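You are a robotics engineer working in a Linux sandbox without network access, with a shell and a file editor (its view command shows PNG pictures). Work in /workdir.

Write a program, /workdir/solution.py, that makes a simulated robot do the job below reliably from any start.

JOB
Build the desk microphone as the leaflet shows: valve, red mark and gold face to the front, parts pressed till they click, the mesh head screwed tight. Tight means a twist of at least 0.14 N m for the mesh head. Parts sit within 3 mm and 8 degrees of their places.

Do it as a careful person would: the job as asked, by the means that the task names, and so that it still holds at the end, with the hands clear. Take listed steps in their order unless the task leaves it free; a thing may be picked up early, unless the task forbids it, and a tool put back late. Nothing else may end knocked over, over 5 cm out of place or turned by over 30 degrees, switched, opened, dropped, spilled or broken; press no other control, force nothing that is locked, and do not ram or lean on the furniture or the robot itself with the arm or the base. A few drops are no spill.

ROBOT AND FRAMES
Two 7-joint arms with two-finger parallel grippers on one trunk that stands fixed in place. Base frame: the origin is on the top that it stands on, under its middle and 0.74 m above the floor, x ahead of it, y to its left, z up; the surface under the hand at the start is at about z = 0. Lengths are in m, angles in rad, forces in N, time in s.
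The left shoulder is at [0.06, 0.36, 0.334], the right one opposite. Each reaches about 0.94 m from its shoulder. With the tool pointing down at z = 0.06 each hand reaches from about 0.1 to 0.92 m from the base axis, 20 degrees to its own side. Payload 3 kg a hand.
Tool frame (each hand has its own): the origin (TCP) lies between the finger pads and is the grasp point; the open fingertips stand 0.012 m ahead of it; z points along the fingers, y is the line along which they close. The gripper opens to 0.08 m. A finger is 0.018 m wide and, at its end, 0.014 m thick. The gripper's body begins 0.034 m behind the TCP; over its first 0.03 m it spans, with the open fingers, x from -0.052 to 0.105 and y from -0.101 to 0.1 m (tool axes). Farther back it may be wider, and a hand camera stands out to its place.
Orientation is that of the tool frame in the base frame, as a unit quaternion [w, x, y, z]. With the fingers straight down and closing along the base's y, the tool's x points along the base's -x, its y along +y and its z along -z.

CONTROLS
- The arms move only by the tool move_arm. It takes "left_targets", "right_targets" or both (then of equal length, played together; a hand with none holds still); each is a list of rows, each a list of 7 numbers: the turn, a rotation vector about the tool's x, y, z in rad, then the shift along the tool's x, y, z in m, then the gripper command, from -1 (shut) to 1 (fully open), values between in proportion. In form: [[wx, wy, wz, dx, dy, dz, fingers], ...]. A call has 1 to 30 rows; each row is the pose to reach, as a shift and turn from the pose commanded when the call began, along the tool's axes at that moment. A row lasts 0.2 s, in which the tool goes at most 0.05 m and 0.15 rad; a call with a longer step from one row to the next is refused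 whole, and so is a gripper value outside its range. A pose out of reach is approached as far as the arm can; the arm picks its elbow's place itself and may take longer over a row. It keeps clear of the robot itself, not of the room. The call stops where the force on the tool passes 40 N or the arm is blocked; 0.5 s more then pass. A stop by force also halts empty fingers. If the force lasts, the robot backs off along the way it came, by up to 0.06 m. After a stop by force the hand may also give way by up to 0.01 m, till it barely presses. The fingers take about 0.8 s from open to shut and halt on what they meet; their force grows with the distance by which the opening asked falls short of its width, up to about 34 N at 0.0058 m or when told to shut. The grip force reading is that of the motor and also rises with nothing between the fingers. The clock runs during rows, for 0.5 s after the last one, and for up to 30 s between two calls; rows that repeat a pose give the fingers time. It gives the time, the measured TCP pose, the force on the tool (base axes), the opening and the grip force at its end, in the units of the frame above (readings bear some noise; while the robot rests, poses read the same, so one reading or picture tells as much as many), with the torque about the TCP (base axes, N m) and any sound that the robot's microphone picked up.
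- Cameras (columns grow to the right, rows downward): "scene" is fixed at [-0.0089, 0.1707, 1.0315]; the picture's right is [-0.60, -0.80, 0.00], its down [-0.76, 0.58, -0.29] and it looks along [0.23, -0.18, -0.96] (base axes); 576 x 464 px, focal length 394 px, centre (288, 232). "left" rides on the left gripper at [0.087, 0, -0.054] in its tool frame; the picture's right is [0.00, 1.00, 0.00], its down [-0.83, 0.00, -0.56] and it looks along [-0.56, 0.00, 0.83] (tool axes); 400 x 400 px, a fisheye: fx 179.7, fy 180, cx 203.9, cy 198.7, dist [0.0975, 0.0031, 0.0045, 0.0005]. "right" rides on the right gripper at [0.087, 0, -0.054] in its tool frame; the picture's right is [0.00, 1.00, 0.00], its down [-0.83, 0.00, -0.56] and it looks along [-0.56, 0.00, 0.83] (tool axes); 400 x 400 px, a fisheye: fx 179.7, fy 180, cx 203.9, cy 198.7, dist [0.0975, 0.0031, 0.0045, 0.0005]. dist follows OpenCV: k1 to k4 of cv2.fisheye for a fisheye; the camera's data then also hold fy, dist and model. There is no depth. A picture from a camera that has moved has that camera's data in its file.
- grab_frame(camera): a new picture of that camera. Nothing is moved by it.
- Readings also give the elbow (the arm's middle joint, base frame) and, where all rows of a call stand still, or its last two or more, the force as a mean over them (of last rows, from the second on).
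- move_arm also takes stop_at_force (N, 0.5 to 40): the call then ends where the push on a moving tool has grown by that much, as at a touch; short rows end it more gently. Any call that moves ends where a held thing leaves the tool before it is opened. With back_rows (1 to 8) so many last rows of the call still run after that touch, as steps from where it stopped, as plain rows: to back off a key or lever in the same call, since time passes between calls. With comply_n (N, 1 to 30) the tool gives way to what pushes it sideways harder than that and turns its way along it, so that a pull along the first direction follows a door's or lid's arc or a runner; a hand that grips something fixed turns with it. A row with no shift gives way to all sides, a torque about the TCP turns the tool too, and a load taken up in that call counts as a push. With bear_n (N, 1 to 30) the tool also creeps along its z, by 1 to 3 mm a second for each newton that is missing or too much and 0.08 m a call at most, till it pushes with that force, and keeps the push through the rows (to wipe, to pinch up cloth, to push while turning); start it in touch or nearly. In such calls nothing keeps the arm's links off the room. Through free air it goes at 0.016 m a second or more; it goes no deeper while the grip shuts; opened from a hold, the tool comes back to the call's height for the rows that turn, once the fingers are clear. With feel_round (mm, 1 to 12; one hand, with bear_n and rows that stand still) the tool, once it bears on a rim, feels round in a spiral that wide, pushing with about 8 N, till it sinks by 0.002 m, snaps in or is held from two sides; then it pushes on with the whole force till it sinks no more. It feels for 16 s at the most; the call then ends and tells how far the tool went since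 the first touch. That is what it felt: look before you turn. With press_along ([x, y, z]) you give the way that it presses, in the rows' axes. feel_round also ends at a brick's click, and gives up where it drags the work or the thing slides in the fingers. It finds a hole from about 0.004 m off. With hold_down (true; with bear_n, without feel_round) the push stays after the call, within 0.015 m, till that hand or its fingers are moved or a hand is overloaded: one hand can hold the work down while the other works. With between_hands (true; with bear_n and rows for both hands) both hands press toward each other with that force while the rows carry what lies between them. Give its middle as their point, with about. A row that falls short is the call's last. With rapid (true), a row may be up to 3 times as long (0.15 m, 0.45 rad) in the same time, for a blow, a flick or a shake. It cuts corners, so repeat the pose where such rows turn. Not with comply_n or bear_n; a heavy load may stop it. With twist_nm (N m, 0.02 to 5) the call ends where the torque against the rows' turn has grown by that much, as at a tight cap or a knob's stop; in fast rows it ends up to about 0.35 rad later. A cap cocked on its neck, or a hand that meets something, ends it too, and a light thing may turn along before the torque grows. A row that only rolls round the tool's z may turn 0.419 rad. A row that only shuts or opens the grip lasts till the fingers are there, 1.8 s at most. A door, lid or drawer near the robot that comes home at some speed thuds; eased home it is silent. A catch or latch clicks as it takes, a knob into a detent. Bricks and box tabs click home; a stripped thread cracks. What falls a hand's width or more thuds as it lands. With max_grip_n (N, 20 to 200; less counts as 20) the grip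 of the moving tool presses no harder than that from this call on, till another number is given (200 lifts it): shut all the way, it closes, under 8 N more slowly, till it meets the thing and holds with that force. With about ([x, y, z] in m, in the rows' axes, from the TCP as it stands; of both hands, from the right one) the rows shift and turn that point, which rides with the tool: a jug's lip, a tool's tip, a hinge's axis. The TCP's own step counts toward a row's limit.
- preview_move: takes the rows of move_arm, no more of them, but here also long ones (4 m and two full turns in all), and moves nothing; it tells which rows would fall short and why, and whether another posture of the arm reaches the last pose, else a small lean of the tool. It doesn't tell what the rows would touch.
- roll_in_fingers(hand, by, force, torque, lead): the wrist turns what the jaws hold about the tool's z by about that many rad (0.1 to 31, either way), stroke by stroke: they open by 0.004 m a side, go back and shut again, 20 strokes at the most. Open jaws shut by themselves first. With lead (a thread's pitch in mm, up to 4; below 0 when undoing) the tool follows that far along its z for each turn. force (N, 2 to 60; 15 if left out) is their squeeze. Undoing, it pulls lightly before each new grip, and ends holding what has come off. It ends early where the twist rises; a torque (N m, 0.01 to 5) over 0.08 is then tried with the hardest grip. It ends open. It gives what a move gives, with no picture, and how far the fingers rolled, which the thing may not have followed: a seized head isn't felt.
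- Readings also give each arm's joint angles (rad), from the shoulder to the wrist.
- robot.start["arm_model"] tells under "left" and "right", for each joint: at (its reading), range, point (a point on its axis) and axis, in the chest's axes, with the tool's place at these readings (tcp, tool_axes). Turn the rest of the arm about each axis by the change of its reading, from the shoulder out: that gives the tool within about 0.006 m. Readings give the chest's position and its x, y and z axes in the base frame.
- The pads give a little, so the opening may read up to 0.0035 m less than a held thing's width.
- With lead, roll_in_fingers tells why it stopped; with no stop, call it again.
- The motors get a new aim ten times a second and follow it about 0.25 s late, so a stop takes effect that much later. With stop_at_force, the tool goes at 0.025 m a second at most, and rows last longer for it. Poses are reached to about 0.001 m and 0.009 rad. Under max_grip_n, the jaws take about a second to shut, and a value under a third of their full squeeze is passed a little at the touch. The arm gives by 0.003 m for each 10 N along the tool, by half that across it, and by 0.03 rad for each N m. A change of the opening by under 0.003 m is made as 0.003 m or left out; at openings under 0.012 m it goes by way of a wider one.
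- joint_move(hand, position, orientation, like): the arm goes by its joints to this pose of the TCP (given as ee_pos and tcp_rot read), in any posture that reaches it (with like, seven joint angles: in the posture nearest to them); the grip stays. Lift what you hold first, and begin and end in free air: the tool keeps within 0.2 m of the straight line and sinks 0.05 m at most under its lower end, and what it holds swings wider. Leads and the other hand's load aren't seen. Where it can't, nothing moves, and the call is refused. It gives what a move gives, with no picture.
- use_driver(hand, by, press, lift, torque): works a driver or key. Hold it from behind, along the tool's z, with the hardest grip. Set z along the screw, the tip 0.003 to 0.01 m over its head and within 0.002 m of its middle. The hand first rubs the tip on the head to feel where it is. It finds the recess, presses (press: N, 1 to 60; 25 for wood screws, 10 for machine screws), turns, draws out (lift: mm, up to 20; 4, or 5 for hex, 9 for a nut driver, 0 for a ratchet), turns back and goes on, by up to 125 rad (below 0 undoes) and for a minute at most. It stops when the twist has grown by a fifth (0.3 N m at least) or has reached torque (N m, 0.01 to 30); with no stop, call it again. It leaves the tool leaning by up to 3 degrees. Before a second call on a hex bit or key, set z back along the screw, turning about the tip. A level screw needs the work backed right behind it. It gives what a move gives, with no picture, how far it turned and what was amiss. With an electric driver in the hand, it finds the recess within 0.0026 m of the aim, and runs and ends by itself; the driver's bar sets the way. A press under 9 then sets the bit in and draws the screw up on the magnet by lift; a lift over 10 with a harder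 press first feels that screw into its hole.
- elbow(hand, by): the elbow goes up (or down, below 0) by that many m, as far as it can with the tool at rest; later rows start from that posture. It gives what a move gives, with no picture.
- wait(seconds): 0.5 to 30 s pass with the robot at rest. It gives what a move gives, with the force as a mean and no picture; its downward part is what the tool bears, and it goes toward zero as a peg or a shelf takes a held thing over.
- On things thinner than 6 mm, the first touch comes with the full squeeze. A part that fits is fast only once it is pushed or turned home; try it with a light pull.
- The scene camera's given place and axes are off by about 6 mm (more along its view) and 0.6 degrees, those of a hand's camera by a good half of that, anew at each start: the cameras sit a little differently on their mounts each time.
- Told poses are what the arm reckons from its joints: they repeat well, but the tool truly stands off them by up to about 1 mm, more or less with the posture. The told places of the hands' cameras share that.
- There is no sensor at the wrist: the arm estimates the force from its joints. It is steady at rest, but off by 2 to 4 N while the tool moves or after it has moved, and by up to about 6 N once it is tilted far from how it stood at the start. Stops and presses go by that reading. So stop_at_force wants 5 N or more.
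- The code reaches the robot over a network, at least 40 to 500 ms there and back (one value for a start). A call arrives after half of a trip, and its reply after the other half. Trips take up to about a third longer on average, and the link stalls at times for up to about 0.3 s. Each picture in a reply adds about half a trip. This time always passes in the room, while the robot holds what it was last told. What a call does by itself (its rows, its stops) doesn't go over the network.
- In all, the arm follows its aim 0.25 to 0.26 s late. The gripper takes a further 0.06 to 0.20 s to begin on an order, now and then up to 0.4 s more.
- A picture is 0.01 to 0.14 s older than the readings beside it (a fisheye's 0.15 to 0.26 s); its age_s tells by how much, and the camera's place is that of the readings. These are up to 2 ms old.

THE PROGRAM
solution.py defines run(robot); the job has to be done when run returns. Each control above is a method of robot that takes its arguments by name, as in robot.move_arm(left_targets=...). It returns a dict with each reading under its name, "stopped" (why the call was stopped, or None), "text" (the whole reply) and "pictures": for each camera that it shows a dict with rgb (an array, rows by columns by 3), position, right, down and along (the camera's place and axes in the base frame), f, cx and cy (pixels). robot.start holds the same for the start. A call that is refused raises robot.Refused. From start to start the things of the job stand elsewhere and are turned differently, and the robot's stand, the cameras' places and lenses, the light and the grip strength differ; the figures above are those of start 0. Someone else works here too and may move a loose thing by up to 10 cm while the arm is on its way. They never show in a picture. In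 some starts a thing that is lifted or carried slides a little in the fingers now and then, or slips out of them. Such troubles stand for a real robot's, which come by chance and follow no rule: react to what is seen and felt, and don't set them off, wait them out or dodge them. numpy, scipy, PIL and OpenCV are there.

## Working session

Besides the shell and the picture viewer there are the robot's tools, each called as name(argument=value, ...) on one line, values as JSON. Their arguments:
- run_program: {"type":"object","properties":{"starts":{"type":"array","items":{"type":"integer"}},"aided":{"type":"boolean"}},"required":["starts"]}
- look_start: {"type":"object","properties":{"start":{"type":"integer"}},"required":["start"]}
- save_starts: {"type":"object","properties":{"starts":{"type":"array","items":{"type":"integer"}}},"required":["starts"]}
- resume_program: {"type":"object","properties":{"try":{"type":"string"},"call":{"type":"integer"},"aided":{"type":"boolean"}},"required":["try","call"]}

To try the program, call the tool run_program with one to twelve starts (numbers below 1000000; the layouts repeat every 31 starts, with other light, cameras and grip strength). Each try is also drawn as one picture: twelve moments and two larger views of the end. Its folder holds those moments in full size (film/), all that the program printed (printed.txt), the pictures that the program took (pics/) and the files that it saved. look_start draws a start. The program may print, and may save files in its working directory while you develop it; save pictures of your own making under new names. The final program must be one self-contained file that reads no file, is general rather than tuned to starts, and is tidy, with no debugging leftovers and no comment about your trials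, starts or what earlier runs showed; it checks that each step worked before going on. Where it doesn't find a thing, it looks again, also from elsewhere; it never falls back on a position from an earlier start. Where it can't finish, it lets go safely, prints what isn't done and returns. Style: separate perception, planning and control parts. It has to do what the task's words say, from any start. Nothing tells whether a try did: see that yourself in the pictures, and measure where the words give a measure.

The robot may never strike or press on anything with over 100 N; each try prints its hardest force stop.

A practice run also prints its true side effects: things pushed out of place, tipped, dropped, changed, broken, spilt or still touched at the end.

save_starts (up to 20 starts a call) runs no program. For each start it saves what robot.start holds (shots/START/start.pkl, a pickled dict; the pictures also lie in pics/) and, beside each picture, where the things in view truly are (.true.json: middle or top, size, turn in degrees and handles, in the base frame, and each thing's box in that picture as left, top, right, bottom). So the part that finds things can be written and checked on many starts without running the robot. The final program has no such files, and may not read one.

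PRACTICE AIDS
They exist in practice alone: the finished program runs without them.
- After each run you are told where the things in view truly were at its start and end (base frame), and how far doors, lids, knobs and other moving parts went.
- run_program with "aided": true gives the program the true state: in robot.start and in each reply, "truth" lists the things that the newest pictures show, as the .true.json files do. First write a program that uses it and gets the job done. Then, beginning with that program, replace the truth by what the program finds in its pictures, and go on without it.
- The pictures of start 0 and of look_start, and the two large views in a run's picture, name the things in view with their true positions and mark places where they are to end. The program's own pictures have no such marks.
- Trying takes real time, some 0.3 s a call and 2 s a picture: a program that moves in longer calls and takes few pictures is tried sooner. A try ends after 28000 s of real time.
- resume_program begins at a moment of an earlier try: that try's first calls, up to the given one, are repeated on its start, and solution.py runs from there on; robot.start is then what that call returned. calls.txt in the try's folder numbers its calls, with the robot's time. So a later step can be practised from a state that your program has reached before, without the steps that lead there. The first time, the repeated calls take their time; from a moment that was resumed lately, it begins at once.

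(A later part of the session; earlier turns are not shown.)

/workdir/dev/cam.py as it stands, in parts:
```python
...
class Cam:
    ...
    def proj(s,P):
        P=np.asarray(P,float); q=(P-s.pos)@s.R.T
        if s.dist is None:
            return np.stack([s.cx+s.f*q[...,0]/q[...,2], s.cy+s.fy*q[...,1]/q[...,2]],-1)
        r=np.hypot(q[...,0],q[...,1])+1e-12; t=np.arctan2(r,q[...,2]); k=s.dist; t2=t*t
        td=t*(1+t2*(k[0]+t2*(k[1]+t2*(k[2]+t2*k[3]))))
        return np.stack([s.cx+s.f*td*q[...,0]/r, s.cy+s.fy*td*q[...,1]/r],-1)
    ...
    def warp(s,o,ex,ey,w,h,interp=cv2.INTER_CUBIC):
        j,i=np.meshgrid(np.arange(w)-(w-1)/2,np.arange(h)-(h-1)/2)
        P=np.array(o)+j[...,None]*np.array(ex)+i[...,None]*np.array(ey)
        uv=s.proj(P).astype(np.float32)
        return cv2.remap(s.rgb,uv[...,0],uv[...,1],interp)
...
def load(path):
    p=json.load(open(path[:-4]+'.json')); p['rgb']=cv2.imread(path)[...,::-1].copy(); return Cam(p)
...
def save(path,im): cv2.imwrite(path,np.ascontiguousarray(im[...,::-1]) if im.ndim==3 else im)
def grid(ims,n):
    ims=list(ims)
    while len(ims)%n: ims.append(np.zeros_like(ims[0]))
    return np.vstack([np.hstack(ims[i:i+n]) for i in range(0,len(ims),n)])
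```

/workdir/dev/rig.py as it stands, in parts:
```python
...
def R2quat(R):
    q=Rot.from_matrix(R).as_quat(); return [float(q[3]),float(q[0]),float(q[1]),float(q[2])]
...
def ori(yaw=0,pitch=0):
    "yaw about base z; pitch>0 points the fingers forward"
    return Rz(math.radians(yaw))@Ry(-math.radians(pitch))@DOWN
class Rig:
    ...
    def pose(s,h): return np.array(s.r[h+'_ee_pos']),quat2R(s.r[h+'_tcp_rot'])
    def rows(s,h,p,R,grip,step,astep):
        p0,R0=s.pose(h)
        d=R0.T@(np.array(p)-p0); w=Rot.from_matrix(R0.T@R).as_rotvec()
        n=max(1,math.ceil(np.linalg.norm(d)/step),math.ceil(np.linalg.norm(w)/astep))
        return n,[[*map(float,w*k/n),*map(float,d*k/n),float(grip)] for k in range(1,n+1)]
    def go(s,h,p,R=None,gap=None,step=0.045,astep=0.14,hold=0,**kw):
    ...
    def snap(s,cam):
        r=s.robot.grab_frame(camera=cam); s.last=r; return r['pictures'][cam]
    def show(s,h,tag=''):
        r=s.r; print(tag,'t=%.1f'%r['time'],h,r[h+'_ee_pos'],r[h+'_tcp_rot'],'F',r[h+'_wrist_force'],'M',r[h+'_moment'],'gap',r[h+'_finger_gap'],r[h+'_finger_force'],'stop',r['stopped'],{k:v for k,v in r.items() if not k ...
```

View /workdir/dev/m.png

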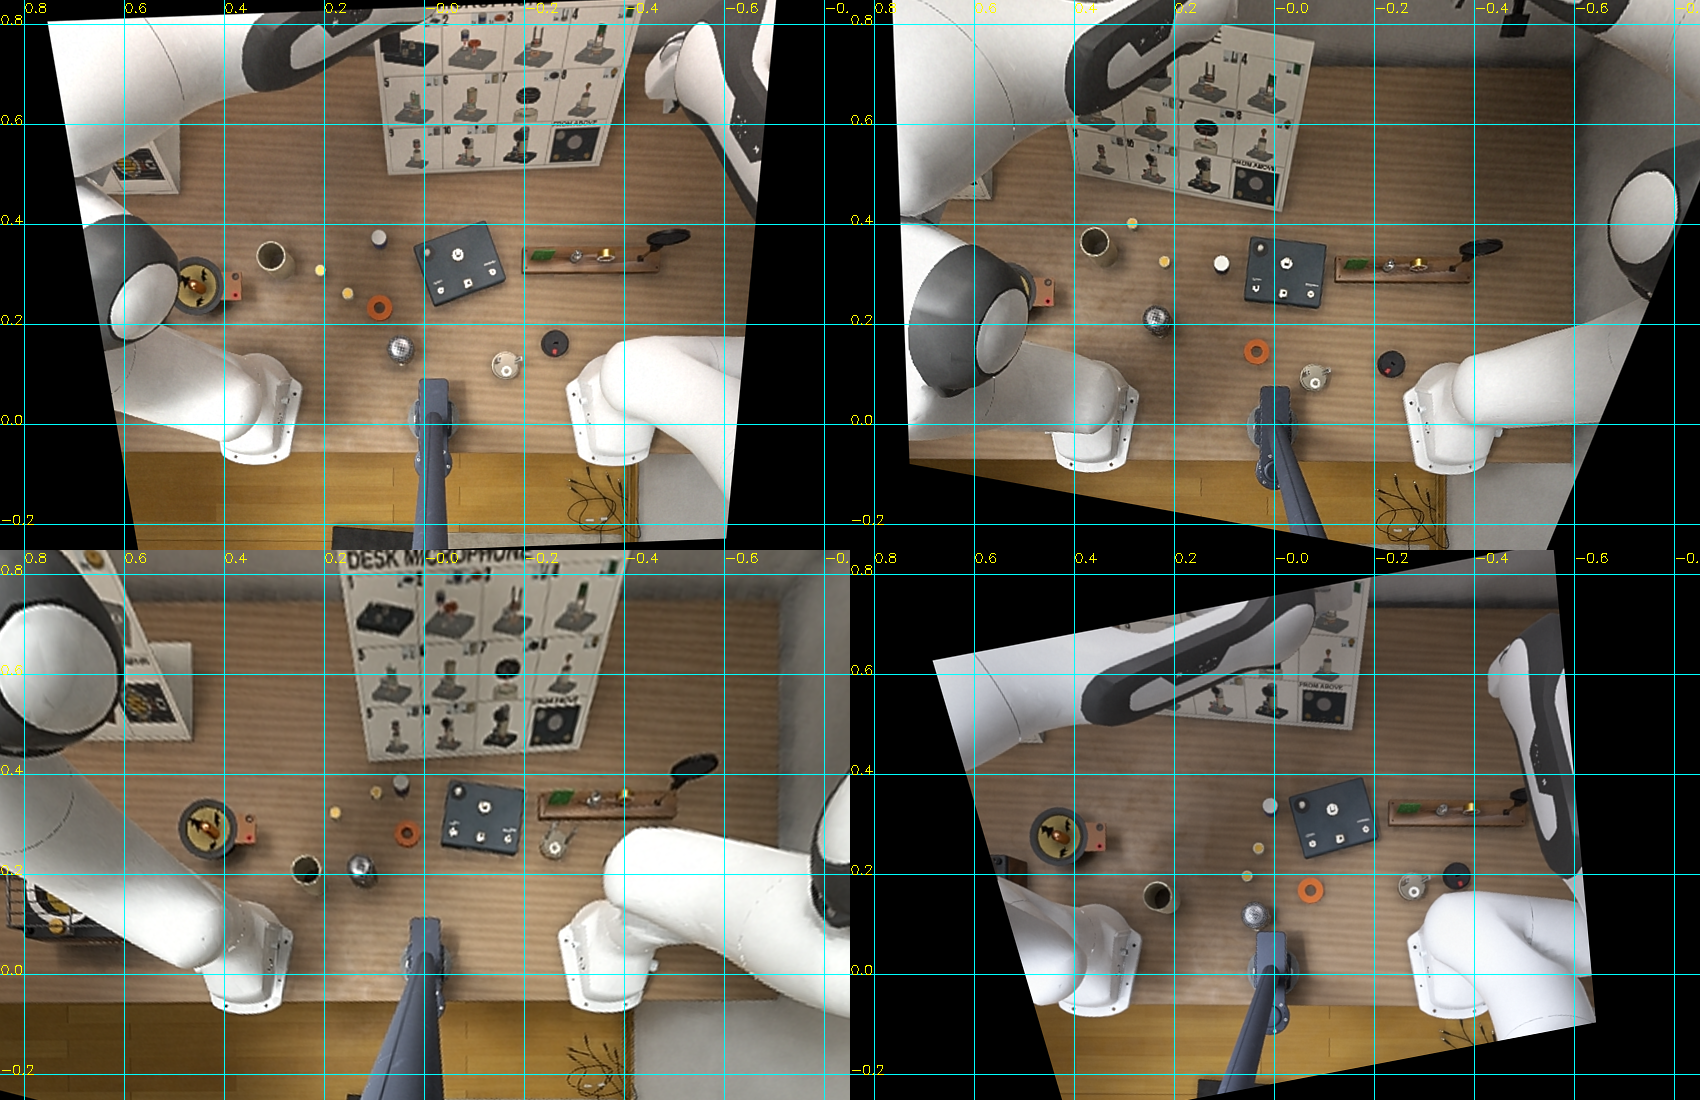

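```bash
cd /workdir; cat > solution.py <<'EOF'
import sys, os, pickle
sys.path.insert(0,'/workdir/dev')
import numpy as np, math
from rig import *
CAM=np.array([0.087,0,-0.054])
def run(robot):
    g=Rig(robot); shots=[]
    def shot(h):
        g.show(h); shots.append(dict(pic=g.snap(h),pose=g.pose(h),q={k:g.r[k+'_joint angles'] for k in('left','right')},poses={k:g.pose(k) for k in('left','right')}))
    g.go('left',[0.35,0.4,0.4],ori(0))
    g.go('right',[0.4,-0.3,0.35],ori(0))
    g.go('left',[0.35,0.3,0.3],ori(-90))
    R=ori(-140,35)
    g.go('left',np.array([0.28,0.22,0.25])-R@CAM,R,hold=2); shot('left')
    R=ori(-180,35)
    g.go('left',np.array([0.33,0.0,0.25])-R@CAM,R,hold=2); shot('left')
    R=ori(-130,35)
    g.go('left',np.array([0.33,-0.05,0.25])-R@CAM,R,hold=2); shot('left')
    R=ori(-95,45)
    g.go('left',np.array([0.16,0.18,0.22])-R@CAM,R,hold=2); shot('left')
    pickle.dump(shots,open('shots.pkl','wb'))
EOF
```

```text
(no output)
```

run_program(starts=[3])

```text
start 3: the program ran to its end; ended at 23 s after 11 calls; force stops 0; side effects: none; picture: runs/006_start3/film.png
truly, at the start (base frame, m): microphone foot middle [0.307, -0.051, 0.025], turned -70.0 degrees; damper ring middle [0.222, 0.109, 0.005], turned -87.0 degrees; green amplifier board middle [0.32, -0.21, 0.036], turned -90.0 degrees; body sleeve middle [0.307, 0.308, 0.035], turned -79.0 degrees; transformer can middle [0.355, 0.108, 0.016], turned -69.0 degrees; microphone frame middle [0.106, -0.142, 0.041], turned -89.0 degrees; glass valve middle [0.315, -0.275, 0.038], turned -90.0 degrees; head plate middle [0.15, -0.241, 0.011], turned -99.0 degrees; gold capsule middle [0.315, -0.33, 0.037], turned -90.0 degrees; mesh head middle [0.135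, 0.064, 0.032], turned -103.0 degrees; cream knob middle [0.249, 0.172, 0.009], turned -57.0 degrees; cream knob middle [0.295, 0.227, 0.009], turned -84.0 degrees; pop screen middle [0.315, -0.405, 0.091], turned -90.0 degrees; microphone leaflet middle [0.593, -0.114, 0.133], turned -88.0 degrees
truly, at the end (base frame, m): microphone foot middle [0.307, -0.051, 0.025], turned -70.0 degrees; damper ring middle [0.222, 0.109, 0.005], turned -87.0 degrees; green amplifier board middle [0.32, -0.21, 0.036], turned -90.0 degrees; body sleeve middle [0.307, 0.308, 0.035], turned -79.0 degrees; transformer can middle [0.355, 0.108, 0.016], turned -69.0 degrees; microphone frame middle [0.106, -0.142, 0.041], turned -89.0 degrees; glass valve middle [0.315, -0.275, 0.038], turned -90.0 degrees; head plate middle [0.15, -0.241, 0.011], turned -99.0 degrees; gold capsule middle [0.315, -0.33, 0.037], turned -90.0 degrees; mesh head middle [0.135, 0.064, 0.032], turned -103.0 degrees; cream knob middle [0.249, 0.172, 0.009], turned -57.0 degrees; cream knob middle [0.295, 0.227, 0.009], turned -84.0 degrees; pop screen middle [0.315, -0.405, 0.091], turned -90.0 degrees; microphone leaflet middle [0.593, -0.114, 0.133], turned -88.0 degrees
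 t=10.1 left [0.2015, 0.1531, 0.2564] [0.105, 0.894, 0.329, -0.284] F [-0.7, 2.5, 1.6] M [0.01, 0.03, -0.07] gap 0.0801 0.1 stop None {}
 t=13.0 left [0.2275, 0.0, 0.2557] [0.0, 0.955, -0.002, -0.298] F [0.3, 2.3, 1.0] M [-0.11, 0.16, 0.03] gap 0.0801 0.2 stop None {}
 t=16.2 left [0.2648, -0.128, 0.2563] [0.129, 0.864, 0.402, -0.274] F [-0.8, 0.6, 0.3] M [0.02, -0.03, -0.09] gap 0.0801 0.1 stop None {}
 t=21.9 left [0.1781, 0.0306, 0.2473] [0.229, 0.733, 0.576, -0.282] F [-0.9, 0.4, 1.3] M [0.06, -0.31, 0.01] gap 0.0801 0.0 stop None {}
```

```bash
cd /workdir/dev; cat > body.py <<'EOF'
import numpy as np
from scipy.spatial.transform import Rotation as Rot
DH=[(0,0.333,0),(0,0,-90),(0,0.316,90),(0.0825,0,90),(-0.0825,0.384,-90),(0,0,90),(0.088,0,90)]
SIGN=np.array([1,1,1,-1,1,-1,1]); OFF=np.array([0,0,0,0,0,np.pi,np.pi/4])
def frames(q,hand):
    q=np.asarray(q,float)*SIGN+OFF; T=np.eye(4); T[:3,3]=[0.06,-0.36,0.001]; out=[T]
    for (a,d,al),t in zip(DH,q):
        ca,sa=np.cos(np.radians(al)),np.sin(np.radians(al)); c,s=np.cos(t),np.sin(t)
        T=T@np.array([[c,-s,0,a],[s*ca,c*ca,-sa,-d*sa],[s*sa,c*sa,ca,d*ca],[0,0,0,1]]); out.append(T)
    E=np.eye(4); E[:3,:3]=Rot.from_rotvec([0,0,np.pi*3/4]).as_matrix(); E[2,3]=0.207
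    out.append(T@E)
    if hand=='left': M=np.diag([1,-1,1,1.]); out=[M@T for T in out]; out[-1]=out[-1]@M
    return out
SPH={0:[(0,0,0.05,0.075),(-0.08,0,0.04,0.07),(0,0,0.1,0.062)],
1:[(0,-0.07,0,0.06),(0,-0.03,0,0.06),(0,-0.02,-0.06,0.06),(0,0,-0.12,0.058),(0,0,-0.17,0.056)],
2:[(0,0,0.03,0.06),(0,0,0.07,0.06),(0,-0.06,0.02,0.06),(0,-0.12,0,0.058),(0,-0.17,0,0.056)],
3:[(0,0,-0.06,0.055),(0,0,-0.1,0.057),(0.04,0.02,-0.03,0.055),(0.082,0.06,0,0.052),(0.082,0.02,0,0.055)],
4:[(0,0,0.02,0.055),(0,0,0.06,0.052),(-0.04,0.03,0.02,0.055),(-0.082,0.095,0,0.057),(-0.082,0.06,0,0.055)],
5:[(0,0.04,0,0.05),(0,0.08,0,0.05),(0,0,-0.22,0.057),(0,0.04,-0.18,0.045),(0,0.07,-0.14,0.035),(0,0.085,-0.1,0.033),(0,0.09,-0.06,0.035)],
6:[(0,0,0.01,0.05),(0.045,0,0,0.045),(0.088,0.035,0,0.047),(0.088,-0.01,0,0.047)],
7:[(0,0,0.075,0.046),(0.03,0.03,0.08,0.025),(0.05,0.05,0.085,0.02)]}
def spheres(q,hand):
    F=frames(q,hand); out=[]
    for k,L in SPH.items():
        for s in L: out.append([*(F[k]@np.r_[s[:3],1])[:3],s[3],k])
    return np.array(out)
EOF
python3 -c "
from cam import *
from rig import *
from body import *
S=pickle.load(open('../runs/006_start3/shots.pkl','rb'))
out=[]
for s in S:
    for h in ('left','right'):
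        T=frames(s['q'][h],h)[-1]; p,R=s['poses'][h]; print(h,(T[:3,3]-p).round(4),Rot.from_matrix(T[:3,:3].T@R).as_rotvec().round(3))
for k,s in enumerate(S):
    c=Cam(s['pic'])
    if k<2:
        d=np.r_[c.pos[:2],0]; d/=np.linalg.norm(d); ax=np.cross([0,0,1],d); ax=np.array([0,1.,0]) if k==1 else ax
        im=c.warp([0,0,0.25],ax*0.001,[0,0,-0.001],400,600).copy()
        for i in range(-200,201,50): cv2.line(im,(200+i,0),(200+i,600),(255,255,0),1)
        for i in range(50,600,100): cv2.line(im,(0,i),(400,i),(255,255,0),1)
    elif k==3:
        im=c.warp([0,0,0.25],[-0.001,0,0],[0,0,-0.001],400,600).copy()
        for i in range(-200,201,50): cv2.line(im,(200+i,0),(200+i,600),(255,255,0),1)
        for i in range(50,600,100): cv2.line(im,(0,i),(400,i),(255,255,0),1)
    else:
        im=cv2.resize(c.rgb,(600,600))
        for x in spheres(s['q']['right'],'right'):
            d=x[:3]-c.pos; e1=np.cross(d,[0,0,1]); e1/=np.linalg.norm(e1); e2=np.cross(d,e1); e2/=np.linalg.norm(e2)
            t=np.linspace(0,6.3,30); uv=c.proj(x[:3]+x[3]*(np.cos(t)[:,None]*e1+np.sin(t)[:,None]*e2))*1.5
            cv2.polylines(im,[uv.astype(np.int32)],True,(255,0,0),1)
        im=im[::-1,::-1]
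    out.append(im)
save('m.png',np.hstack(out))
"
```

```text
left [0.0001 0.0001 0.0003] [ 0.    -0.001 -0.001]
right [-0.0001  0.0002 -0.0002] [-0.     0.001  0.001]
left [-0.0001  0.0001  0.0002] [-0.002 -0.     0.001]
right [0.0004 0.0001 0.0006] [-0.     0.003 -0.001]
left [ 0.      0.0004 -0.0004] [-0.001 -0.001 -0.001]
right [0.0004 0.0001 0.0006] [-0.     0.003 -0.001]
left [ 0.0001 -0.0001  0.0002] [-0.001  0.002 -0.002]
right [-0.0001  0.     -0.0001] [-0.002  0.001  0.002]
```

View /workdir/dev/m.png

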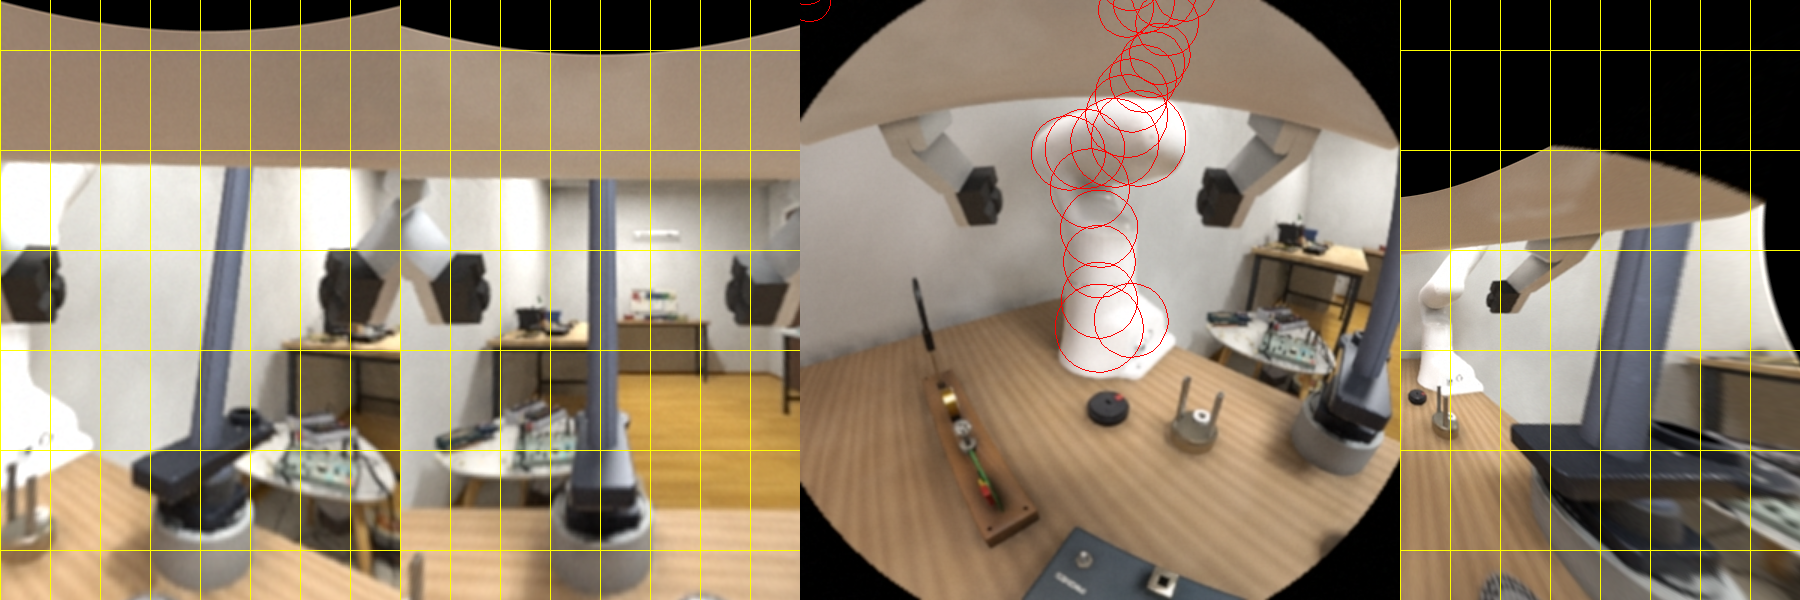

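```bash
cd /workdir/dev; cat > plan0.py <<'EOF'
import numpy as np, json
from scipy.spatial.transform import Rotation as Rot
from rig import ori
DH=[(0,0.333,0),(0,0,-90),(0,0.316,90),(0.0825,0,90),(-0.0825,0.384,-90),(0,0,90),(0.088,0,90)]
SIGN=np.array([1,1,1,-1,1,-1,1]); OFF=np.array([0,0,0,0,0,np.pi,np.pi/4])
LIM=np.array([[-2.86234, 2.86234], [-1.72788, 1.72788], [-2.86234, 2.86234], [0.10472, 3.03687], [-2.86234, 2.86234], [-0.57596, 3.12414], [-3.64774, 2.07694]])
BASE=np.eye(4); BASE[:3,3]=[0.06,-0.36,0.001]
TOOL=np.eye(4); TOOL[:3,:3]=Rot.from_rotvec([0,0,np.pi*3/4]).as_matrix(); TOOL[2,3]=0.207
MIR=np.diag([1,-1,1,1.])
def link(i,t):
    a,d,al=DH[i]; ca,sa=np.cos(np.radians(al)),np.sin(np.radians(al)); c,s=np.cos(t),np.sin(t)
    T=np.zeros(np.shape(t)+(4,4)); T[...,0,0]=c; T[...,0,1]=-s; T[...,0,3]=a
    T[...,1,0]=s*ca; T[...,1,1]=c*ca; T[...,1,2]=-sa; T[...,1,3]=-d*sa
    T[...,2,0]=s*sa; T[...,2,1]=c*sa; T[...,2,2]=ca; T[...,2,3]=d*ca; T[...,3,3]=1
    return T
def frames(q,hand):
    q=np.asarray(q,float)*SIGN+OFF; out=[np.broadcast_to(BASE,q.shape[:-1]+(4,4))]
    for i in range(7): out.append(out[-1]@link(i,q[...,i]))
    out.append(out[-1]@TOOL); F=np.stack(out,-3)
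    if hand=='left': F=MIR@F; F[...,8,:,:]=F[...,8,:,:]@MIR
    return F
def ik(T,hand,q7=None,margin=0.08):
    if hand=='left': T=MIR@T@MIR
    if q7 is None: q7=np.arange(LIM[6,0]+margin,LIM[6,1]-margin,0.08)
    F6=T@np.linalg.inv(TOOL)@np.linalg.inv(link(6,q7+OFF[6]))
    V=np.einsum('nji,nj->ni',F6[:,:3,:3],BASE[:3,3]+[0,0,0.333]-F6[:,:3,3])
    L1,L2=np.hypot(0.316,0.0825),np.hypot(0.384,0.0825); t0=-np.arctan2(0.0825,0.316)-np.arctan2(0.0825,0.384)
    out=[]
    with np.errstate(invalid='ignore'):
        t4=t0-np.arccos(((V**2).sum(1)-L1**2-L2**2)/(2*L1*L2))
        vx=0.0825-0.0825*np.cos(t4)-0.316*np.sin(t4); vz=0.0825*np.sin(t4)-0.316*np.cos(t4)-0.384
        a=np.arcsin(V[:,2]/vx)
        for t5 in (a,np.pi-a):
            t6=np.arctan2(vz,vx*np.cos(t5))-np.arctan2(V[:,1],V[:,0])
            R=F6[:,:3,:3]@(link(3,t4)@link(4,t5)@link(5,t6))[:,:3,:3].transpose(0,2,1)
            for s in (1,-1):
                t=np.stack([np.arctan2(s*R[:,1,2],s*R[:,0,2]),s*np.arccos(R[:,2,2]),np.arctan2(s*R[:,2,1],-s*R[:,2,0]),t4,t5,t6,q7+OFF[6]],1)
                q=(t-OFF)*SIGN; mid=LIM.mean(1); out.append((q-mid+np.pi)%(2*np.pi)-np.pi+mid)
    q=np.vstack(out); return q[((q>LIM[:,0]+margin)&(q<LIM[:,1]-margin)).all(1)]
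from body import SPH
SPH=dict(SPH)
SPH[8]=[(0,y,z,r) for y in(-0.078,-0.04,0,0.04,0.078) for z,r in((-0.056,0.024),(-0.083,0.028))]+[(-0.038,0,-0.058,0.022),(0.088,0,-0.058,0.022),(0.05,0,-0.072,0.012)]
LK=np.array([k for k,L in SPH.items() for s in L]); LOC=np.array([[*s[:3],1] for L in SPH.values() for s in L]); RAD=np.array([s[3] for L in SPH.values() for s in L])
def centres(q,hand):
    return np.einsum('...kij,kj->...ki',frames(q,hand)[...,LK,:3,:],LOC)
def seg(C,a,b,r):
    a=np.array(a);d=np.array(b)-a; t=np.clip((C-a)@d/(d@d),0,1); return np.linalg.norm(C-a-t[...,None]*d,axis=-1)-r
def box(C,c,h):
    d=np.abs(C-c)-h; return np.linalg.norm(np.maximum(d,0),axis=-1)+np.minimum(d.max(-1),0)
def cyl(C,c,r,z0,z1):
    d=np.stack([np.hypot(C[...,0]-c[0],C[...,1]-c[1])-r,np.abs(C[...,2]-(z0+z1)/2)-(z1-z0)/2],-1)
    return np.linalg.norm(np.maximum(d,0),axis=-1)+np.minimum(d.max(-1),0)
def mast(C):
    return np.minimum(np.minimum(cyl(C,(0,0),0.05,0,0.07),box(C,[-0.015,0,0.085],[0.09,0.03,0.02])),seg(C,(0.0,0,0.1),(-0.15,0,1.1),0.027))
def robot_clear(q,hand,qo,parts=False):
    C=centres(q,hand); O=centres(qo,'left' if hand=='right' else 'right')
    m=(mast(C)-RAD).min(-1)
    mv=LK>=3
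    o=(np.linalg.norm(C[...,mv,None,:]-O,axis=-1)-RAD[mv,None]-RAD).min((-1,-2))
    a=LK>=5; b=LK<=2
    s=(np.linalg.norm(C[...,a,None,:]-C[...,None,b,:],axis=-1)-RAD[a,None]-RAD[b]).min((-1,-2))
    a=LK==8; b=LK==5
    w=(np.linalg.norm(C[...,a,None,:]-C[...,None,b,:],axis=-1)-RAD[a,None]-RAD[b]).min((-1,-2))
    return np.stack([m,o,s,w],-1) if parts else np.minimum(np.minimum(m,o),np.minimum(s,w+0.015))
def pose(p,R): T=np.eye(4); T[:3,:3]=R; T[:3,3]=p; return T
PARK=np.array([0.6,-0.35,-0.6,1.55,0,1.7,0])
if __name__=='__main__':
    T=pose([0.3,0.1,0.1],ori(20,10)); Q=ik(T,'left'); print(len(Q),np.abs(frames(Q,'left')[:,8]-T).max())
    print(frames(PARK,'right')[8].round(2),centres(PARK,'right')[:,1].min())
    for s in range(31):
        th=json.load(open(f'../shots/{s}/pics/000_scene.true.json'))['things']; line=f'{s:2d}'
        for name,z in(('ring',.013),('frame',.013),('sleeve',.055),('plate',.013),('head',.045)):
            c=[t for t in th if t['name'].endswith(name)]
            if not c: continue
            c=c[0]['centre']; best={}
            for hand in('left','right'):
                for pitch in(0,-15,15,-30,25):
                    for yaw in range(-180,180,20):
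                        Q=ik(pose([c[0],c[1],z],ori(yaw,pitch)),hand,np.arange(-3.55,2,0.2))
                        if not len(Q): continue
                        C=centres(Q,hand); room=np.minimum((C[...,1]+0.61-RAD).min(-1),(C[...,2]-RAD)[:,LK>=3].min(-1)+0.02)
                        d=np.minimum(robot_clear(Q,hand,PARK),room).max(); k=pitch!=0
                        if d>best.get(k,(-1,))[0]: best[k]=(d,hand[0],yaw,pitch)
                    if best.get(False,(0,))[0]>0.04: break
            b=best.get(False,(-1,'-',0,0)); line+=f' | {name} {b[0]*1000:3.0f}{b[1]}'
            if b[0]<0.04 and True in best: b=best[True]; line+=f' ({b[0]*1000:.0f}{b[1]} {b[2]},{b[3]})'
        print(line)
EOF
time python3 plan0.py
```

```text
56 3.164135620181696e-15
[[-0.98 -0.03  0.18  0.51]
 [ 0.01  0.98  0.2  -0.41]
 [-0.18  0.19 -0.96  0.66]
 [ 0.    0.    0.    1.  ]] -0.5051791802322904
 0 | ring  23l (41l -140,15) | frame   6r (26r 160,25) | sleeve  94l | plate  48l | head  65l
 1 | ring  65l | frame  57l | sleeve  94l | plate  42r | head  94l
 2 | ring  65l | frame  56r | sleeve  94l | plate  65r | head  48l
 3 | ring  65l | frame  60r | sleeve  94l | plate  24l (37l -160,15) | head  22l (42l -100,25)
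 4 | ring  65r | frame  61r | sleeve  35r (61r 160,25) | plate  65l | head  16l (32l 80,-30)
 5 | ring -19l (1l -140,25) | frame   5r (22r 0,-30) | sleeve  94l | plate  65l | head  76l
 6 | ring  65l | frame  65l | sleeve  94l | plate  17l (30l 160,15) | head  32l (53l -160,25)
 7 | ring  65r | frame  15r (28r 0,-30) | sleeve  69l | plate  65r | head  94l
 8 | ring  24r (36l -140,15) | frame  12r (27r 0,-30) | sleeve  94r | plate  10l (26l -120,25) | head  75l
 9 | ring  65l | frame  65r | sleeve  94r | plate  65l | head  52l
10 | ring   4r (20l -120,25) | frame  65l | sleeve  72l | plate  32l (44l -180,15) | head  94l
11 | ring  12l (27l 80,-30) | frame  65l | sleeve  33r (55r 120,25) | plate  23l (37l -80,15) | head  94l
12 | ring  42r | frame  65l | sleeve  94l | plate  41l | head  94l
13 | ring  36r (44l -180,15) | frame  65l | sleeve  48r | plate   7l (26l -140,25) | head  94r
14 | ring  29l (39l -100,15) | frame  14r (29r 160,15) | sleeve  69l | plate  40l | head  94l
15 | ring  65r | frame  65l | sleeve  62r | plate  18r (32r 140,15) | head  85r
16 | ring -20r (0r 140,25) | frame  46r | sleeve  41l | plate  50l | head  30l (45l -160,25)
17 | ring  45l | frame  12l (26l -100,25) | sleeve  46l | plate   4l (26l -180,25) | head  -9l (17l 80,-30)
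18 | ring  55l | frame  62r | sleeve  94l | plate   9l (26l -160,25) | head  50l
19 | ring  38r (44r 140,15) | frame  65l | sleeve  60l | plate  31l (44l -140,15) | head  94l
20 | ring  65l | frame  52l | sleeve  59l | plate  65r | head  94r
21 | ring  65l | frame  65l | sleeve  57l | plate  51l | head  94l
22 | ring  12r (26l -180,25) | frame  58r | sleeve  44r | plate  28r (42r -120,15) | head  77l
23 | ring  65l | frame  42l | sleeve  64l | plate  65l | head  94l
24 | ring  65r | frame  25r (37r 0,-30) | sleeve  55l | plate  65l | head  94l
25 | ring  -1r (13r -180,25) | frame  17l (30r -140,15) | sleeve  39r (64r 160,25) | plate  13l (27l -140,15) | head   1l (24l 80,-30)
26 | ring  -7r (15r 120,25) | frame  65l | sleeve  71r | plate  34l (44l -160,15) | head  94r
27 | ring  41l | frame  14r (31r -180,15) | sleeve  70l | plate  25l (41l -160,15) | head  94r
28 | ring   6r (20l -100,25) | frame  65l | sleeve  65l | plate  13l (27l 160,15) | head  94r
29 | ring   2l (11l -100,25) | frame  65r | sleeve  94l | plate  11l (26l -120,25) | head  90l
30 | ring -11l (-1l -120,25) | frame  40l | sleeve  58l | plate  65l | head  94l
real	0m22.905s
user	0m22.649s
sys	0m0.416s
```

```bash
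cd /workdir/dev; cat >> cam.py <<'EOF'
def zoom(c,u0,v0,u1,v1,k,flip=False,g=0.7,tick=10):
    im=np.clip((c.rgb[v0:v1,u0:u1]/255.)**g*270,0,255).astype(np.uint8)
    im=cv2.resize(im,None,fx=k,fy=k,interpolation=cv2.INTER_CUBIC)
    for u in range(-(-u0//tick)*tick,u1,tick):
        x=int((u-u0+0.5)*k); cv2.line(im,(x,0),(x,8),(255,255,0),1); cv2.putText(im,str(u),(x-12,20),0,0.38,(255,255,0),1)
    for v in range(-(-v0//tick)*tick,v1,tick):
        y=int((v-v0+0.5)*k); cv2.line(im,(0,y),(8,y),(255,255,0),1); cv2.putText(im,str(v),(10,y+4),0,0.38,(255,255,0),1)
    return im
def lookdraw(c,target,half,n,polys,up=(0,0,1),g=0.7,col=(255,0,0)):
    "perspective view toward target with 3D polylines drawn"
    target=np.array(target,float); d=target-c.pos; L=np.linalg.norm(d); d/=L
    r=np.cross(d,up); r/=np.linalg.norm(r); dn=np.cross(d,r); s=2*half/n
    im=np.clip((c.warp(target,r*s,dn*s,n,n)/255.)**g*270,0,255).astype(np.uint8)
    for P in polys:
        q=np.asarray(P,float)-c.pos; q=q*(L/(q@d))[:,None]
        uv=np.stack([q@r,q@dn],1)/s+(n-1)/2
        if len(uv)==1: cv2.circle(im,tuple((uv[0]*16).astype(int)),16,col,-1,cv2.LINE_AA,4)
        else: cv2.polylines(im,[(uv*16).astype(np.int32)],False,col,1,cv2.LINE_AA,4)
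    return im
def circ(c,r,n=60):
    t=np.linspace(0,2*np.pi,n); return np.array(c)+r*np.stack([np.cos(t),np.sin(t),0*t],1)
def boxl(lo,hi):
    (a,b,c),(d,e,f)=lo,hi
    return [np.array([(a,b,z),(d,b,z),(d,e,z),(a,e,z),(a,b,z)]) for z in(c,f)]+[np.array([(x,y,c),(x,y,f)]) for x in(a,d) for y in(b,e)]
EOF
python3 -c "
from cam import *
S=pickle.load(open('../runs/006_start3/shots.pkl','rb'))
P=boxl((-0.09,-0.023,0.088),(0.078,0.023,0.103))+[circ((0,0,0),0.05),circ((0,0,0.045),0.05)]+[np.array([(x,y,0.103),(x-0.04,y,0.4)]) for x in(0.025,-0.03) for y in(-0.014,0.014)]
save('m.png',grid([lookdraw(Cam(s['pic']),(0.02,0,0.1),0.13,440,P) for s in S],4))
"
```

```text
(no output)
```

View /workdir/dev/m.png

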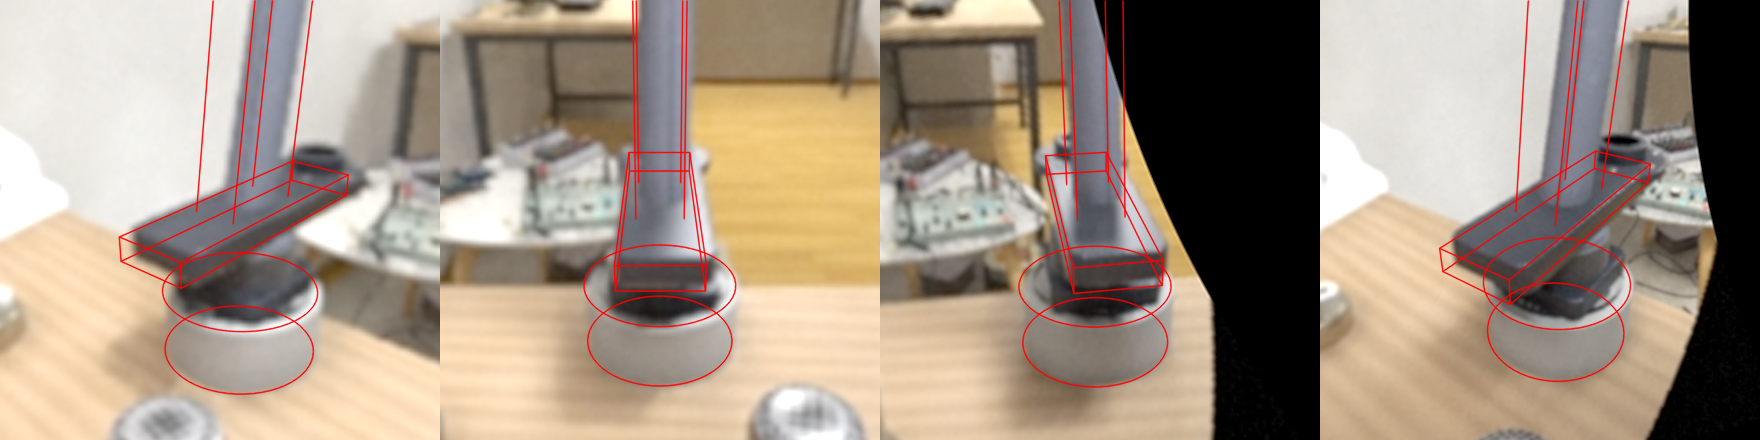

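```bash
cd /workdir; cat > solution.py <<'EOF'
import sys, os, pickle, re, time
sys.path.insert(0,'/workdir/dev')
import numpy as np, math
from rig import *
import plan0 as P
def run(robot):
    g=Rig(robot); log=[]
    def prev(h,pts):
        p0,R0=g.pose(h); rows=[]
        for p,R in pts:
            rows.append([*map(float,Rot.from_matrix(R0.T@R).as_rotvec()),*map(float,R0.T@(np.array(p)-p0)),1.0])
        try: return robot.preview_move(**{h+'_targets':rows})['text']
        except robot.Refused as e: return 'REFUSED '+str(e)
    def jm(h,q):
        T=P.frames(q,h)[8]; t0=g.r['time']; w=time.time()
        try:
            g.r=robot.joint_move(hand=h,position=[float(x) for x in T[:3,3]],orientation=R2quat(T[:3,:3]),like=[float(x) for x in q])
            print('jm',h,'dt %.1f real %.1f'%(g.r['time']-t0,time.time()-w),'dq',(np.array(g.r[h+'_joint angles'])-q).round(3),(g.pose(h)[0]-T[:3,3]).round(4),g.r['stopped']); return True
        except robot.Refused as e: print('jm refused',e); return False
    jm('right',P.PARK); print(g.r['text'])
    for yaw,pitch in [(0,0),(0,-30),(0,-45),(180,0),(180,20),(-90,0),(-135,0),(-45,0),(-135,20),(-45,-30)]:
        R=ori(yaw,pitch)
        Q=P.ik(P.pose([0.25,0,0.2],R),'left'); Q=Q[np.abs(Q[:,4])<1.2] if (np.abs(Q[:,4])<1.2).any() else Q
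        c=np.minimum(P.robot_clear(Q,'left',P.PARK),0.06)-0.005*np.abs(Q-g.r['left_joint angles']).sum(1)
        jm('left',Q[c.argmax()])
        for y,z in((0,0.013),(0.03,0.013),(0,0.1)):
            w=time.time(); t=prev('left',[([0.25,y,z],R),([0.0,y,z],R)]); print(yaw,pitch,y,z,t[28:150],'%.1f'%(time.time()-w))
            log.append((yaw,pitch,y,z,t))
    pickle.dump(log,open('log.pkl','wb'))
EOF
```

```text
(no output)
```

run_program(starts=[3])

```text
start 3: the program ran to its end; ended at 42 s after 41 calls; force stops 0; side effects: none; picture: runs/007_start3/film.png
truly, at the start (base frame, m): microphone foot middle [0.307, -0.051, 0.025], turned -70.0 degrees; damper ring middle [0.222, 0.109, 0.005], turned -87.0 degrees; green amplifier board middle [0.32, -0.21, 0.036], turned -90.0 degrees; body sleeve middle [0.307, 0.308, 0.035], turned -79.0 degrees; transformer can middle [0.355, 0.108, 0.016], turned -69.0 degrees; microphone frame middle [0.106, -0.142, 0.041], turned -89.0 degrees; glass valve middle [0.315, -0.275, 0.038], turned -90.0 degrees; head plate middle [0.15, -0.241, 0.011], turned -99.0 degrees; gold capsule middle [0.315, -0.33, 0.037], turned -90.0 degrees; mesh head middle [0.135, 0.064, 0.032], turned -103.0 degrees; cream knob middle [0.249, 0.172, 0.009], turned -57.0 degrees; cream knob middle [0.295, 0.227, 0.009], turned -84.0 degrees; pop screen middle [0.315, -0.405, 0.091], turned -90.0 degrees; microphone leaflet middle [0.593, -0.114, 0.133], turned -88.0 degrees
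truly, at the end (base frame, m): microphone foot middle [0.307, -0.051, 0.025], turned -70.0 degrees; damper ring middle [0.222, 0.109, 0.005], turned -87.0 degrees; green amplifier board middle [0.32, -0.21, 0.036], turned -90.0 degrees; body sleeve middle [0.307, 0.308, 0.035], turned -79.0 degrees; transformer can middle [0.355, 0.108, 0.016], turned -69.0 degrees; microphone frame middle [0.106, -0.142, 0.041], turned -89.0 degrees; glass valve middle [0.315, -0.275, 0.038], turned -90.0 degrees; head plate middle [0.15, -0.241, 0.011], turned -99.0 degrees; gold capsule middle [0.315, -0.33, 0.037], turned -90.0 degrees; mesh head middle [0.135, 0.064, 0.032], turned -103.0 degrees; cream knob middle [0.249, 0.172, 0.009], turned -57.0 degrees; cream knob middle [0.295, 0.227, 0.009], turned -84.0 degrees; pop screen middle [0.315, -0.405, 0.091], turned -90.0 degrees; microphone leaflet middle [0.593, -0.114, 0.133], turned -88.0 degrees
by 0.147 m and 0.0 rad; no clear posture reaches the last pose fr 0.6
-90 0 0.03 0.013 row 2 (row 2: the arm would meet the robot's body; short by 0.145 m and 0.0 rad; no clear posture reaches the last pose fr 0.5
-90 0 0 0.1 row 2 (row 2: the arm would meet the robot's body; short by 0.111 m and 0.0 rad; no clear posture reaches the last pose fr 0.5
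jm left dt 3.2 real 1.1 dq [ 0.047  0.028 -0.049  0.006 -0.042 -0.018  0.03 ] [-0.0001 -0.0004 -0.0005] None
-135 0 0 0.013 row 2 (row 2: the arm would meet the robot's body; short by 0.098 m and 0.0 rad; no clear posture reaches the last pose fr 0.5
-135 0 0.03 0.013 row 2 (row 2: the arm would meet the robot's body; short by 0.083 m and 0.0 rad; no clear posture reaches the last pose fr 0.5
-135 0 0 0.1 row 2 (row 2: the arm would meet the robot's body; short by 0.061 m and 0.0 rad; no clear posture reaches the last pose fr 0.5
jm left dt 4.2 real 1.8 dq [ 0.002  0.    -0.001  0.002 -0.006 -0.002  0.004] [ 0.     -0.0001 -0.0005] None
-45 0 0 0.013 row 2 (row 2: the arm would meet the robot's body; short by 0.097 m and 0.0 rad; no clear posture reaches the last pose fr 0.8
-45 0 0.03 0.013 row 2 (row 2: the arm would meet the robot's body; short by 0.122 m and 0.0 rad; no clear posture reaches the last pose fr 0.4
-45 0 0 0.1 row 2 (row 2: the arm would meet the robot's body; short by 0.061 m and 0.0 rad; no clear posture reaches the last pose fr 0.5
jm left dt 4.8 real 1.8 dq [ 0.004  0.005 -0.005 -0.001 -0.004  0.001 -0.003] [ 0.     -0.0002 -0.0005] None
-135 20 0 0.013 row 2 (row 2: the arm would meet the robot's body; short by 0.091 m and 0.0 rad; no clear posture reaches the last pose fr 0.7
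-135 20 0.03 0.013 row 2 (row 2: the arm would meet the robot's body; short by 0.064 m and 0.0 rad; no clear posture reaches the last pose fr 0.6
-135 20 0 0.1 row 2 (row 2: the arm would meet the robot's body; short by 0.081 m and 0.0 rad; no clear posture reaches the last pose fr 0.4
jm left dt 5.2 real 2.2 dq [ 0.001 -0.003  0.     0.003  0.002 -0.003 -0.005] [-0.0001 -0.0002 -0.0003] None
-45 -30 0 0.013 row 2 (row 2: the arm would meet the robot's body; short by 0.081 m and 0.0 rad; no clear posture reaches the last pose fr 0.7
-45 -30 0.03 0.013 row 2 (row 2: the arm would meet the robot's body; short by 0.098 m and 0.0 rad; no clear posture reaches the last pose fr 0.8
-45 -30 0 0.1 row 2 (row 2: the arm would meet the robot's body; short by 0.064 m and 0.0 rad; no clear posture reaches the last pose fr 0.5
```

```bash
cd /workdir; grep -E "^jm" runs/007_start3/printed.txt | cut -c1-200; cd dev; cat > t1.py <<'EOF'
import pickle,re,numpy as np
from plan0 import *
L=pickle.load(open('../runs/007_start3/log.pkl','rb'))
H=np.array([s for s in SPH[8]]+[(0,0,-0.132,0.046),(0,0,-0.17,0.046),(0,0,-0.21,0.047)]+[(0,y,z,0.011) for y in(-0.048,0.048) for z in(0.002,-0.02)])
def m2(C): return np.stack([cyl(C,(0,0),0.05,0,0.055),box(C,[-0.015,0,0.0965],[0.085,0.027,0.009]),seg(C,(-0.012,0,0.1),(-0.15,0,1.1),0.02)],-1)
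for yaw,pitch,y,z,t in L:
    s=float(re.search(r'short by ([\d.]+)',t).group(1)); R=ori(yaw,pitch)
    C=np.array([s,y,z])+H[:,:3]@R.T; d=m2(C)-H[:,3:]; i,j=np.unravel_index(d.argmin(),d.shape)
    print(yaw,pitch,y,z,'x=',s,'clear %.3f'%d.min(),H[i],j,t[28:34])
EOF
python3 t1.py
```

```text
jm right dt 2.6 real 1.2 dq [-0.038  0.008  0.024  0.     0.019  0.002 -0.012] [-0.0001  0.0006 -0.0005] None
jm left dt 2.3 real 1.4 dq [ 0.003 -0.003 -0.002  0.002  0.006  0.001 -0.001] [-0.0007  0.0005  0.0004] None
jm left dt 3.4 real 1.1 dq [ 0.067  0.004 -0.066  0.001 -0.004 -0.004 -0.002] [-0.0004 -0.     -0.0001] None
jm left dt 2.4 real 0.8 dq [-0.041  0.006  0.044 -0.    -0.012 -0.003  0.01 ] [-0.0002 -0.0001  0.0003] None
jm left dt 6.1 real 2.6 dq [ 0.057  0.025 -0.062  0.003 -0.053 -0.01   0.041] [-0.0002  0.     -0.0001] None
jm left dt 2.5 real 0.7 dq [ 0.055  0.011 -0.055  0.003 -0.012 -0.008  0.004] [ 0.     -0.0001  0.0002] None
jm left dt 4.4 real 1.6 dq [ 0.015  0.006 -0.015  0.004 -0.01  -0.006  0.01 ] [-0.0006  0.0002 -0.0002] None
jm left dt 3.2 real 1.1 dq [ 0.047  0.028 -0.049  0.006 -0.042 -0.018  0.03 ] [-0.0001 -0.0004 -0.0005] None
jm left dt 4.2 real 1.8 dq [ 0.002  0.    -0.001  0.002 -0.006 -0.002  0.004] [ 0.     -0.0001 -0.0005] None
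jm left dt 4.8 real 1.8 dq [ 0.004  0.005 -0.005 -0.001 -0.004  0.001 -0.003] [ 0.     -0.0002 -0.0005] None
jm left dt 5.2 real 2.2 dq [ 0.001 -0.003  0.     0.003  0.002 -0.003 -0.005] [-0.0001 -0.0002 -0.0003] None
0 0 0 0.013 x= 0.142 clear -0.006 [ 0.088  0.    -0.058  0.022] 0 row 2 
0 0 0.03 0.013 x= 0.137 clear -0.005 [ 0.088  0.    -0.058  0.022] 1 row 2 
0 0 0 0.1 x= 0.113 clear 0.003 [ 0.088  0.    -0.058  0.022] 2 row 2 
0 -30 0 0.013 x= 0.081 clear -0.020 [ 0.088  0.    -0.058  0.022] 1 row 2 
0 -30 0.03 0.013 x= 0.081 clear -0.019 [ 0.088  0.    -0.058  0.022] 1 row 2 
0 -30 0 0.1 x= 0.058 clear -0.007 [ 0.088  0.    -0.058  0.022] 2 row 2 
0 -45 0 0.013 x= 0.049 clear -0.017 [ 0.05   0.    -0.072  0.012] 1 row 2 
0 -45 0.03 0.013 x= 0.05 clear -0.011 [ 0.088  0.    -0.058  0.022] 1 row 2 
0 -45 0 0.1 x= 0.03 clear -0.007 [ 0.088  0.    -0.058  0.022] 2 row 2 
180 0 0 0.013 x= 0.087 clear -0.011 [ 0.     0.    -0.083  0.028] 1 row 2 
180 0 0.03 0.013 x= 0.083 clear -0.015 [ 0.     0.04  -0.083  0.028] 1 row 2 
180 0 0 0.1 x= 0.063 clear 0.003 [-0.038  0.    -0.058  0.022] 2 row 2 
180 20 0 0.013 x= 0.069 clear -0.015 [-0.038  0.    -0.058  0.022] 1 row 2 
180 20 0.03 0.013 x= 0.066 clear -0.014 [-0.038  0.    -0.058  0.022] 1 row 2 
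180 20 0 0.1 x= 0.059 clear 0.010 [ 0.    -0.048  0.002  0.011] 1 row 2 
-90 0 0 0.013 x= 0.147 clear -0.029 [ 0.    -0.078 -0.083  0.028] 1 row 2 
-90 0 0.03 0.013 x= 0.145 clear -0.025 [ 0.    -0.078 -0.083  0.028] 1 row 2 
-90 0 0 0.1 x= 0.111 clear -0.018 [ 0.    -0.048  0.002  0.011] 1 row 2 
-135 0 0 0.013 x= 0.098 clear -0.027 [ 0.    -0.04  -0.083  0.028] 1 row 2 
-135 0 0.03 0.013 x= 0.083 clear -0.015 [ 0.     0.    -0.083  0.028] 1 row 2 
-135 0 0 0.1 x= 0.061 clear -0.004 [ 0.    -0.048  0.002  0.011] 1 row 2 
-45 0 0 0.013 x= 0.097 clear -0.027 [ 0.    -0.04  -0.083  0.028] 1 row 2 
-45 0 0.03 0.013 x= 0.122 clear -0.030 [ 0.    -0.078 -0.083  0.028] 1 row 2 
-45 0 0 0.1 x= 0.061 clear -0.004 [ 0.    -0.048  0.002  0.011] 1 row 2 
-135 20 0 0.013 x= 0.091 clear -0.010 [-0.038  0.    -0.058  0.022] 1 row 2 
-135 20 0.03 0.013 x= 0.064 clear -0.015 [-0.038  0.    -0.058  0.022] 1 row 2 
-135 20 0 0.1 x= 0.081 clear -0.005 [ 0.    -0.048  0.002  0.011] 1 row 2 
-45 -30 0 0.013 x= 0.081 clear -0.015 [ 0.088  0.    -0.058  0.022] 1 row 2 
-45 -30 0.03 0.013 x= 0.098 clear -0.000 [ 0.    -0.078 -0.083  0.028] 1 row 2 
-45 -30 0 0.1 x= 0.064 clear -0.005 [ 0.    -0.048  0.002  0.011] 1 row 2 
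```

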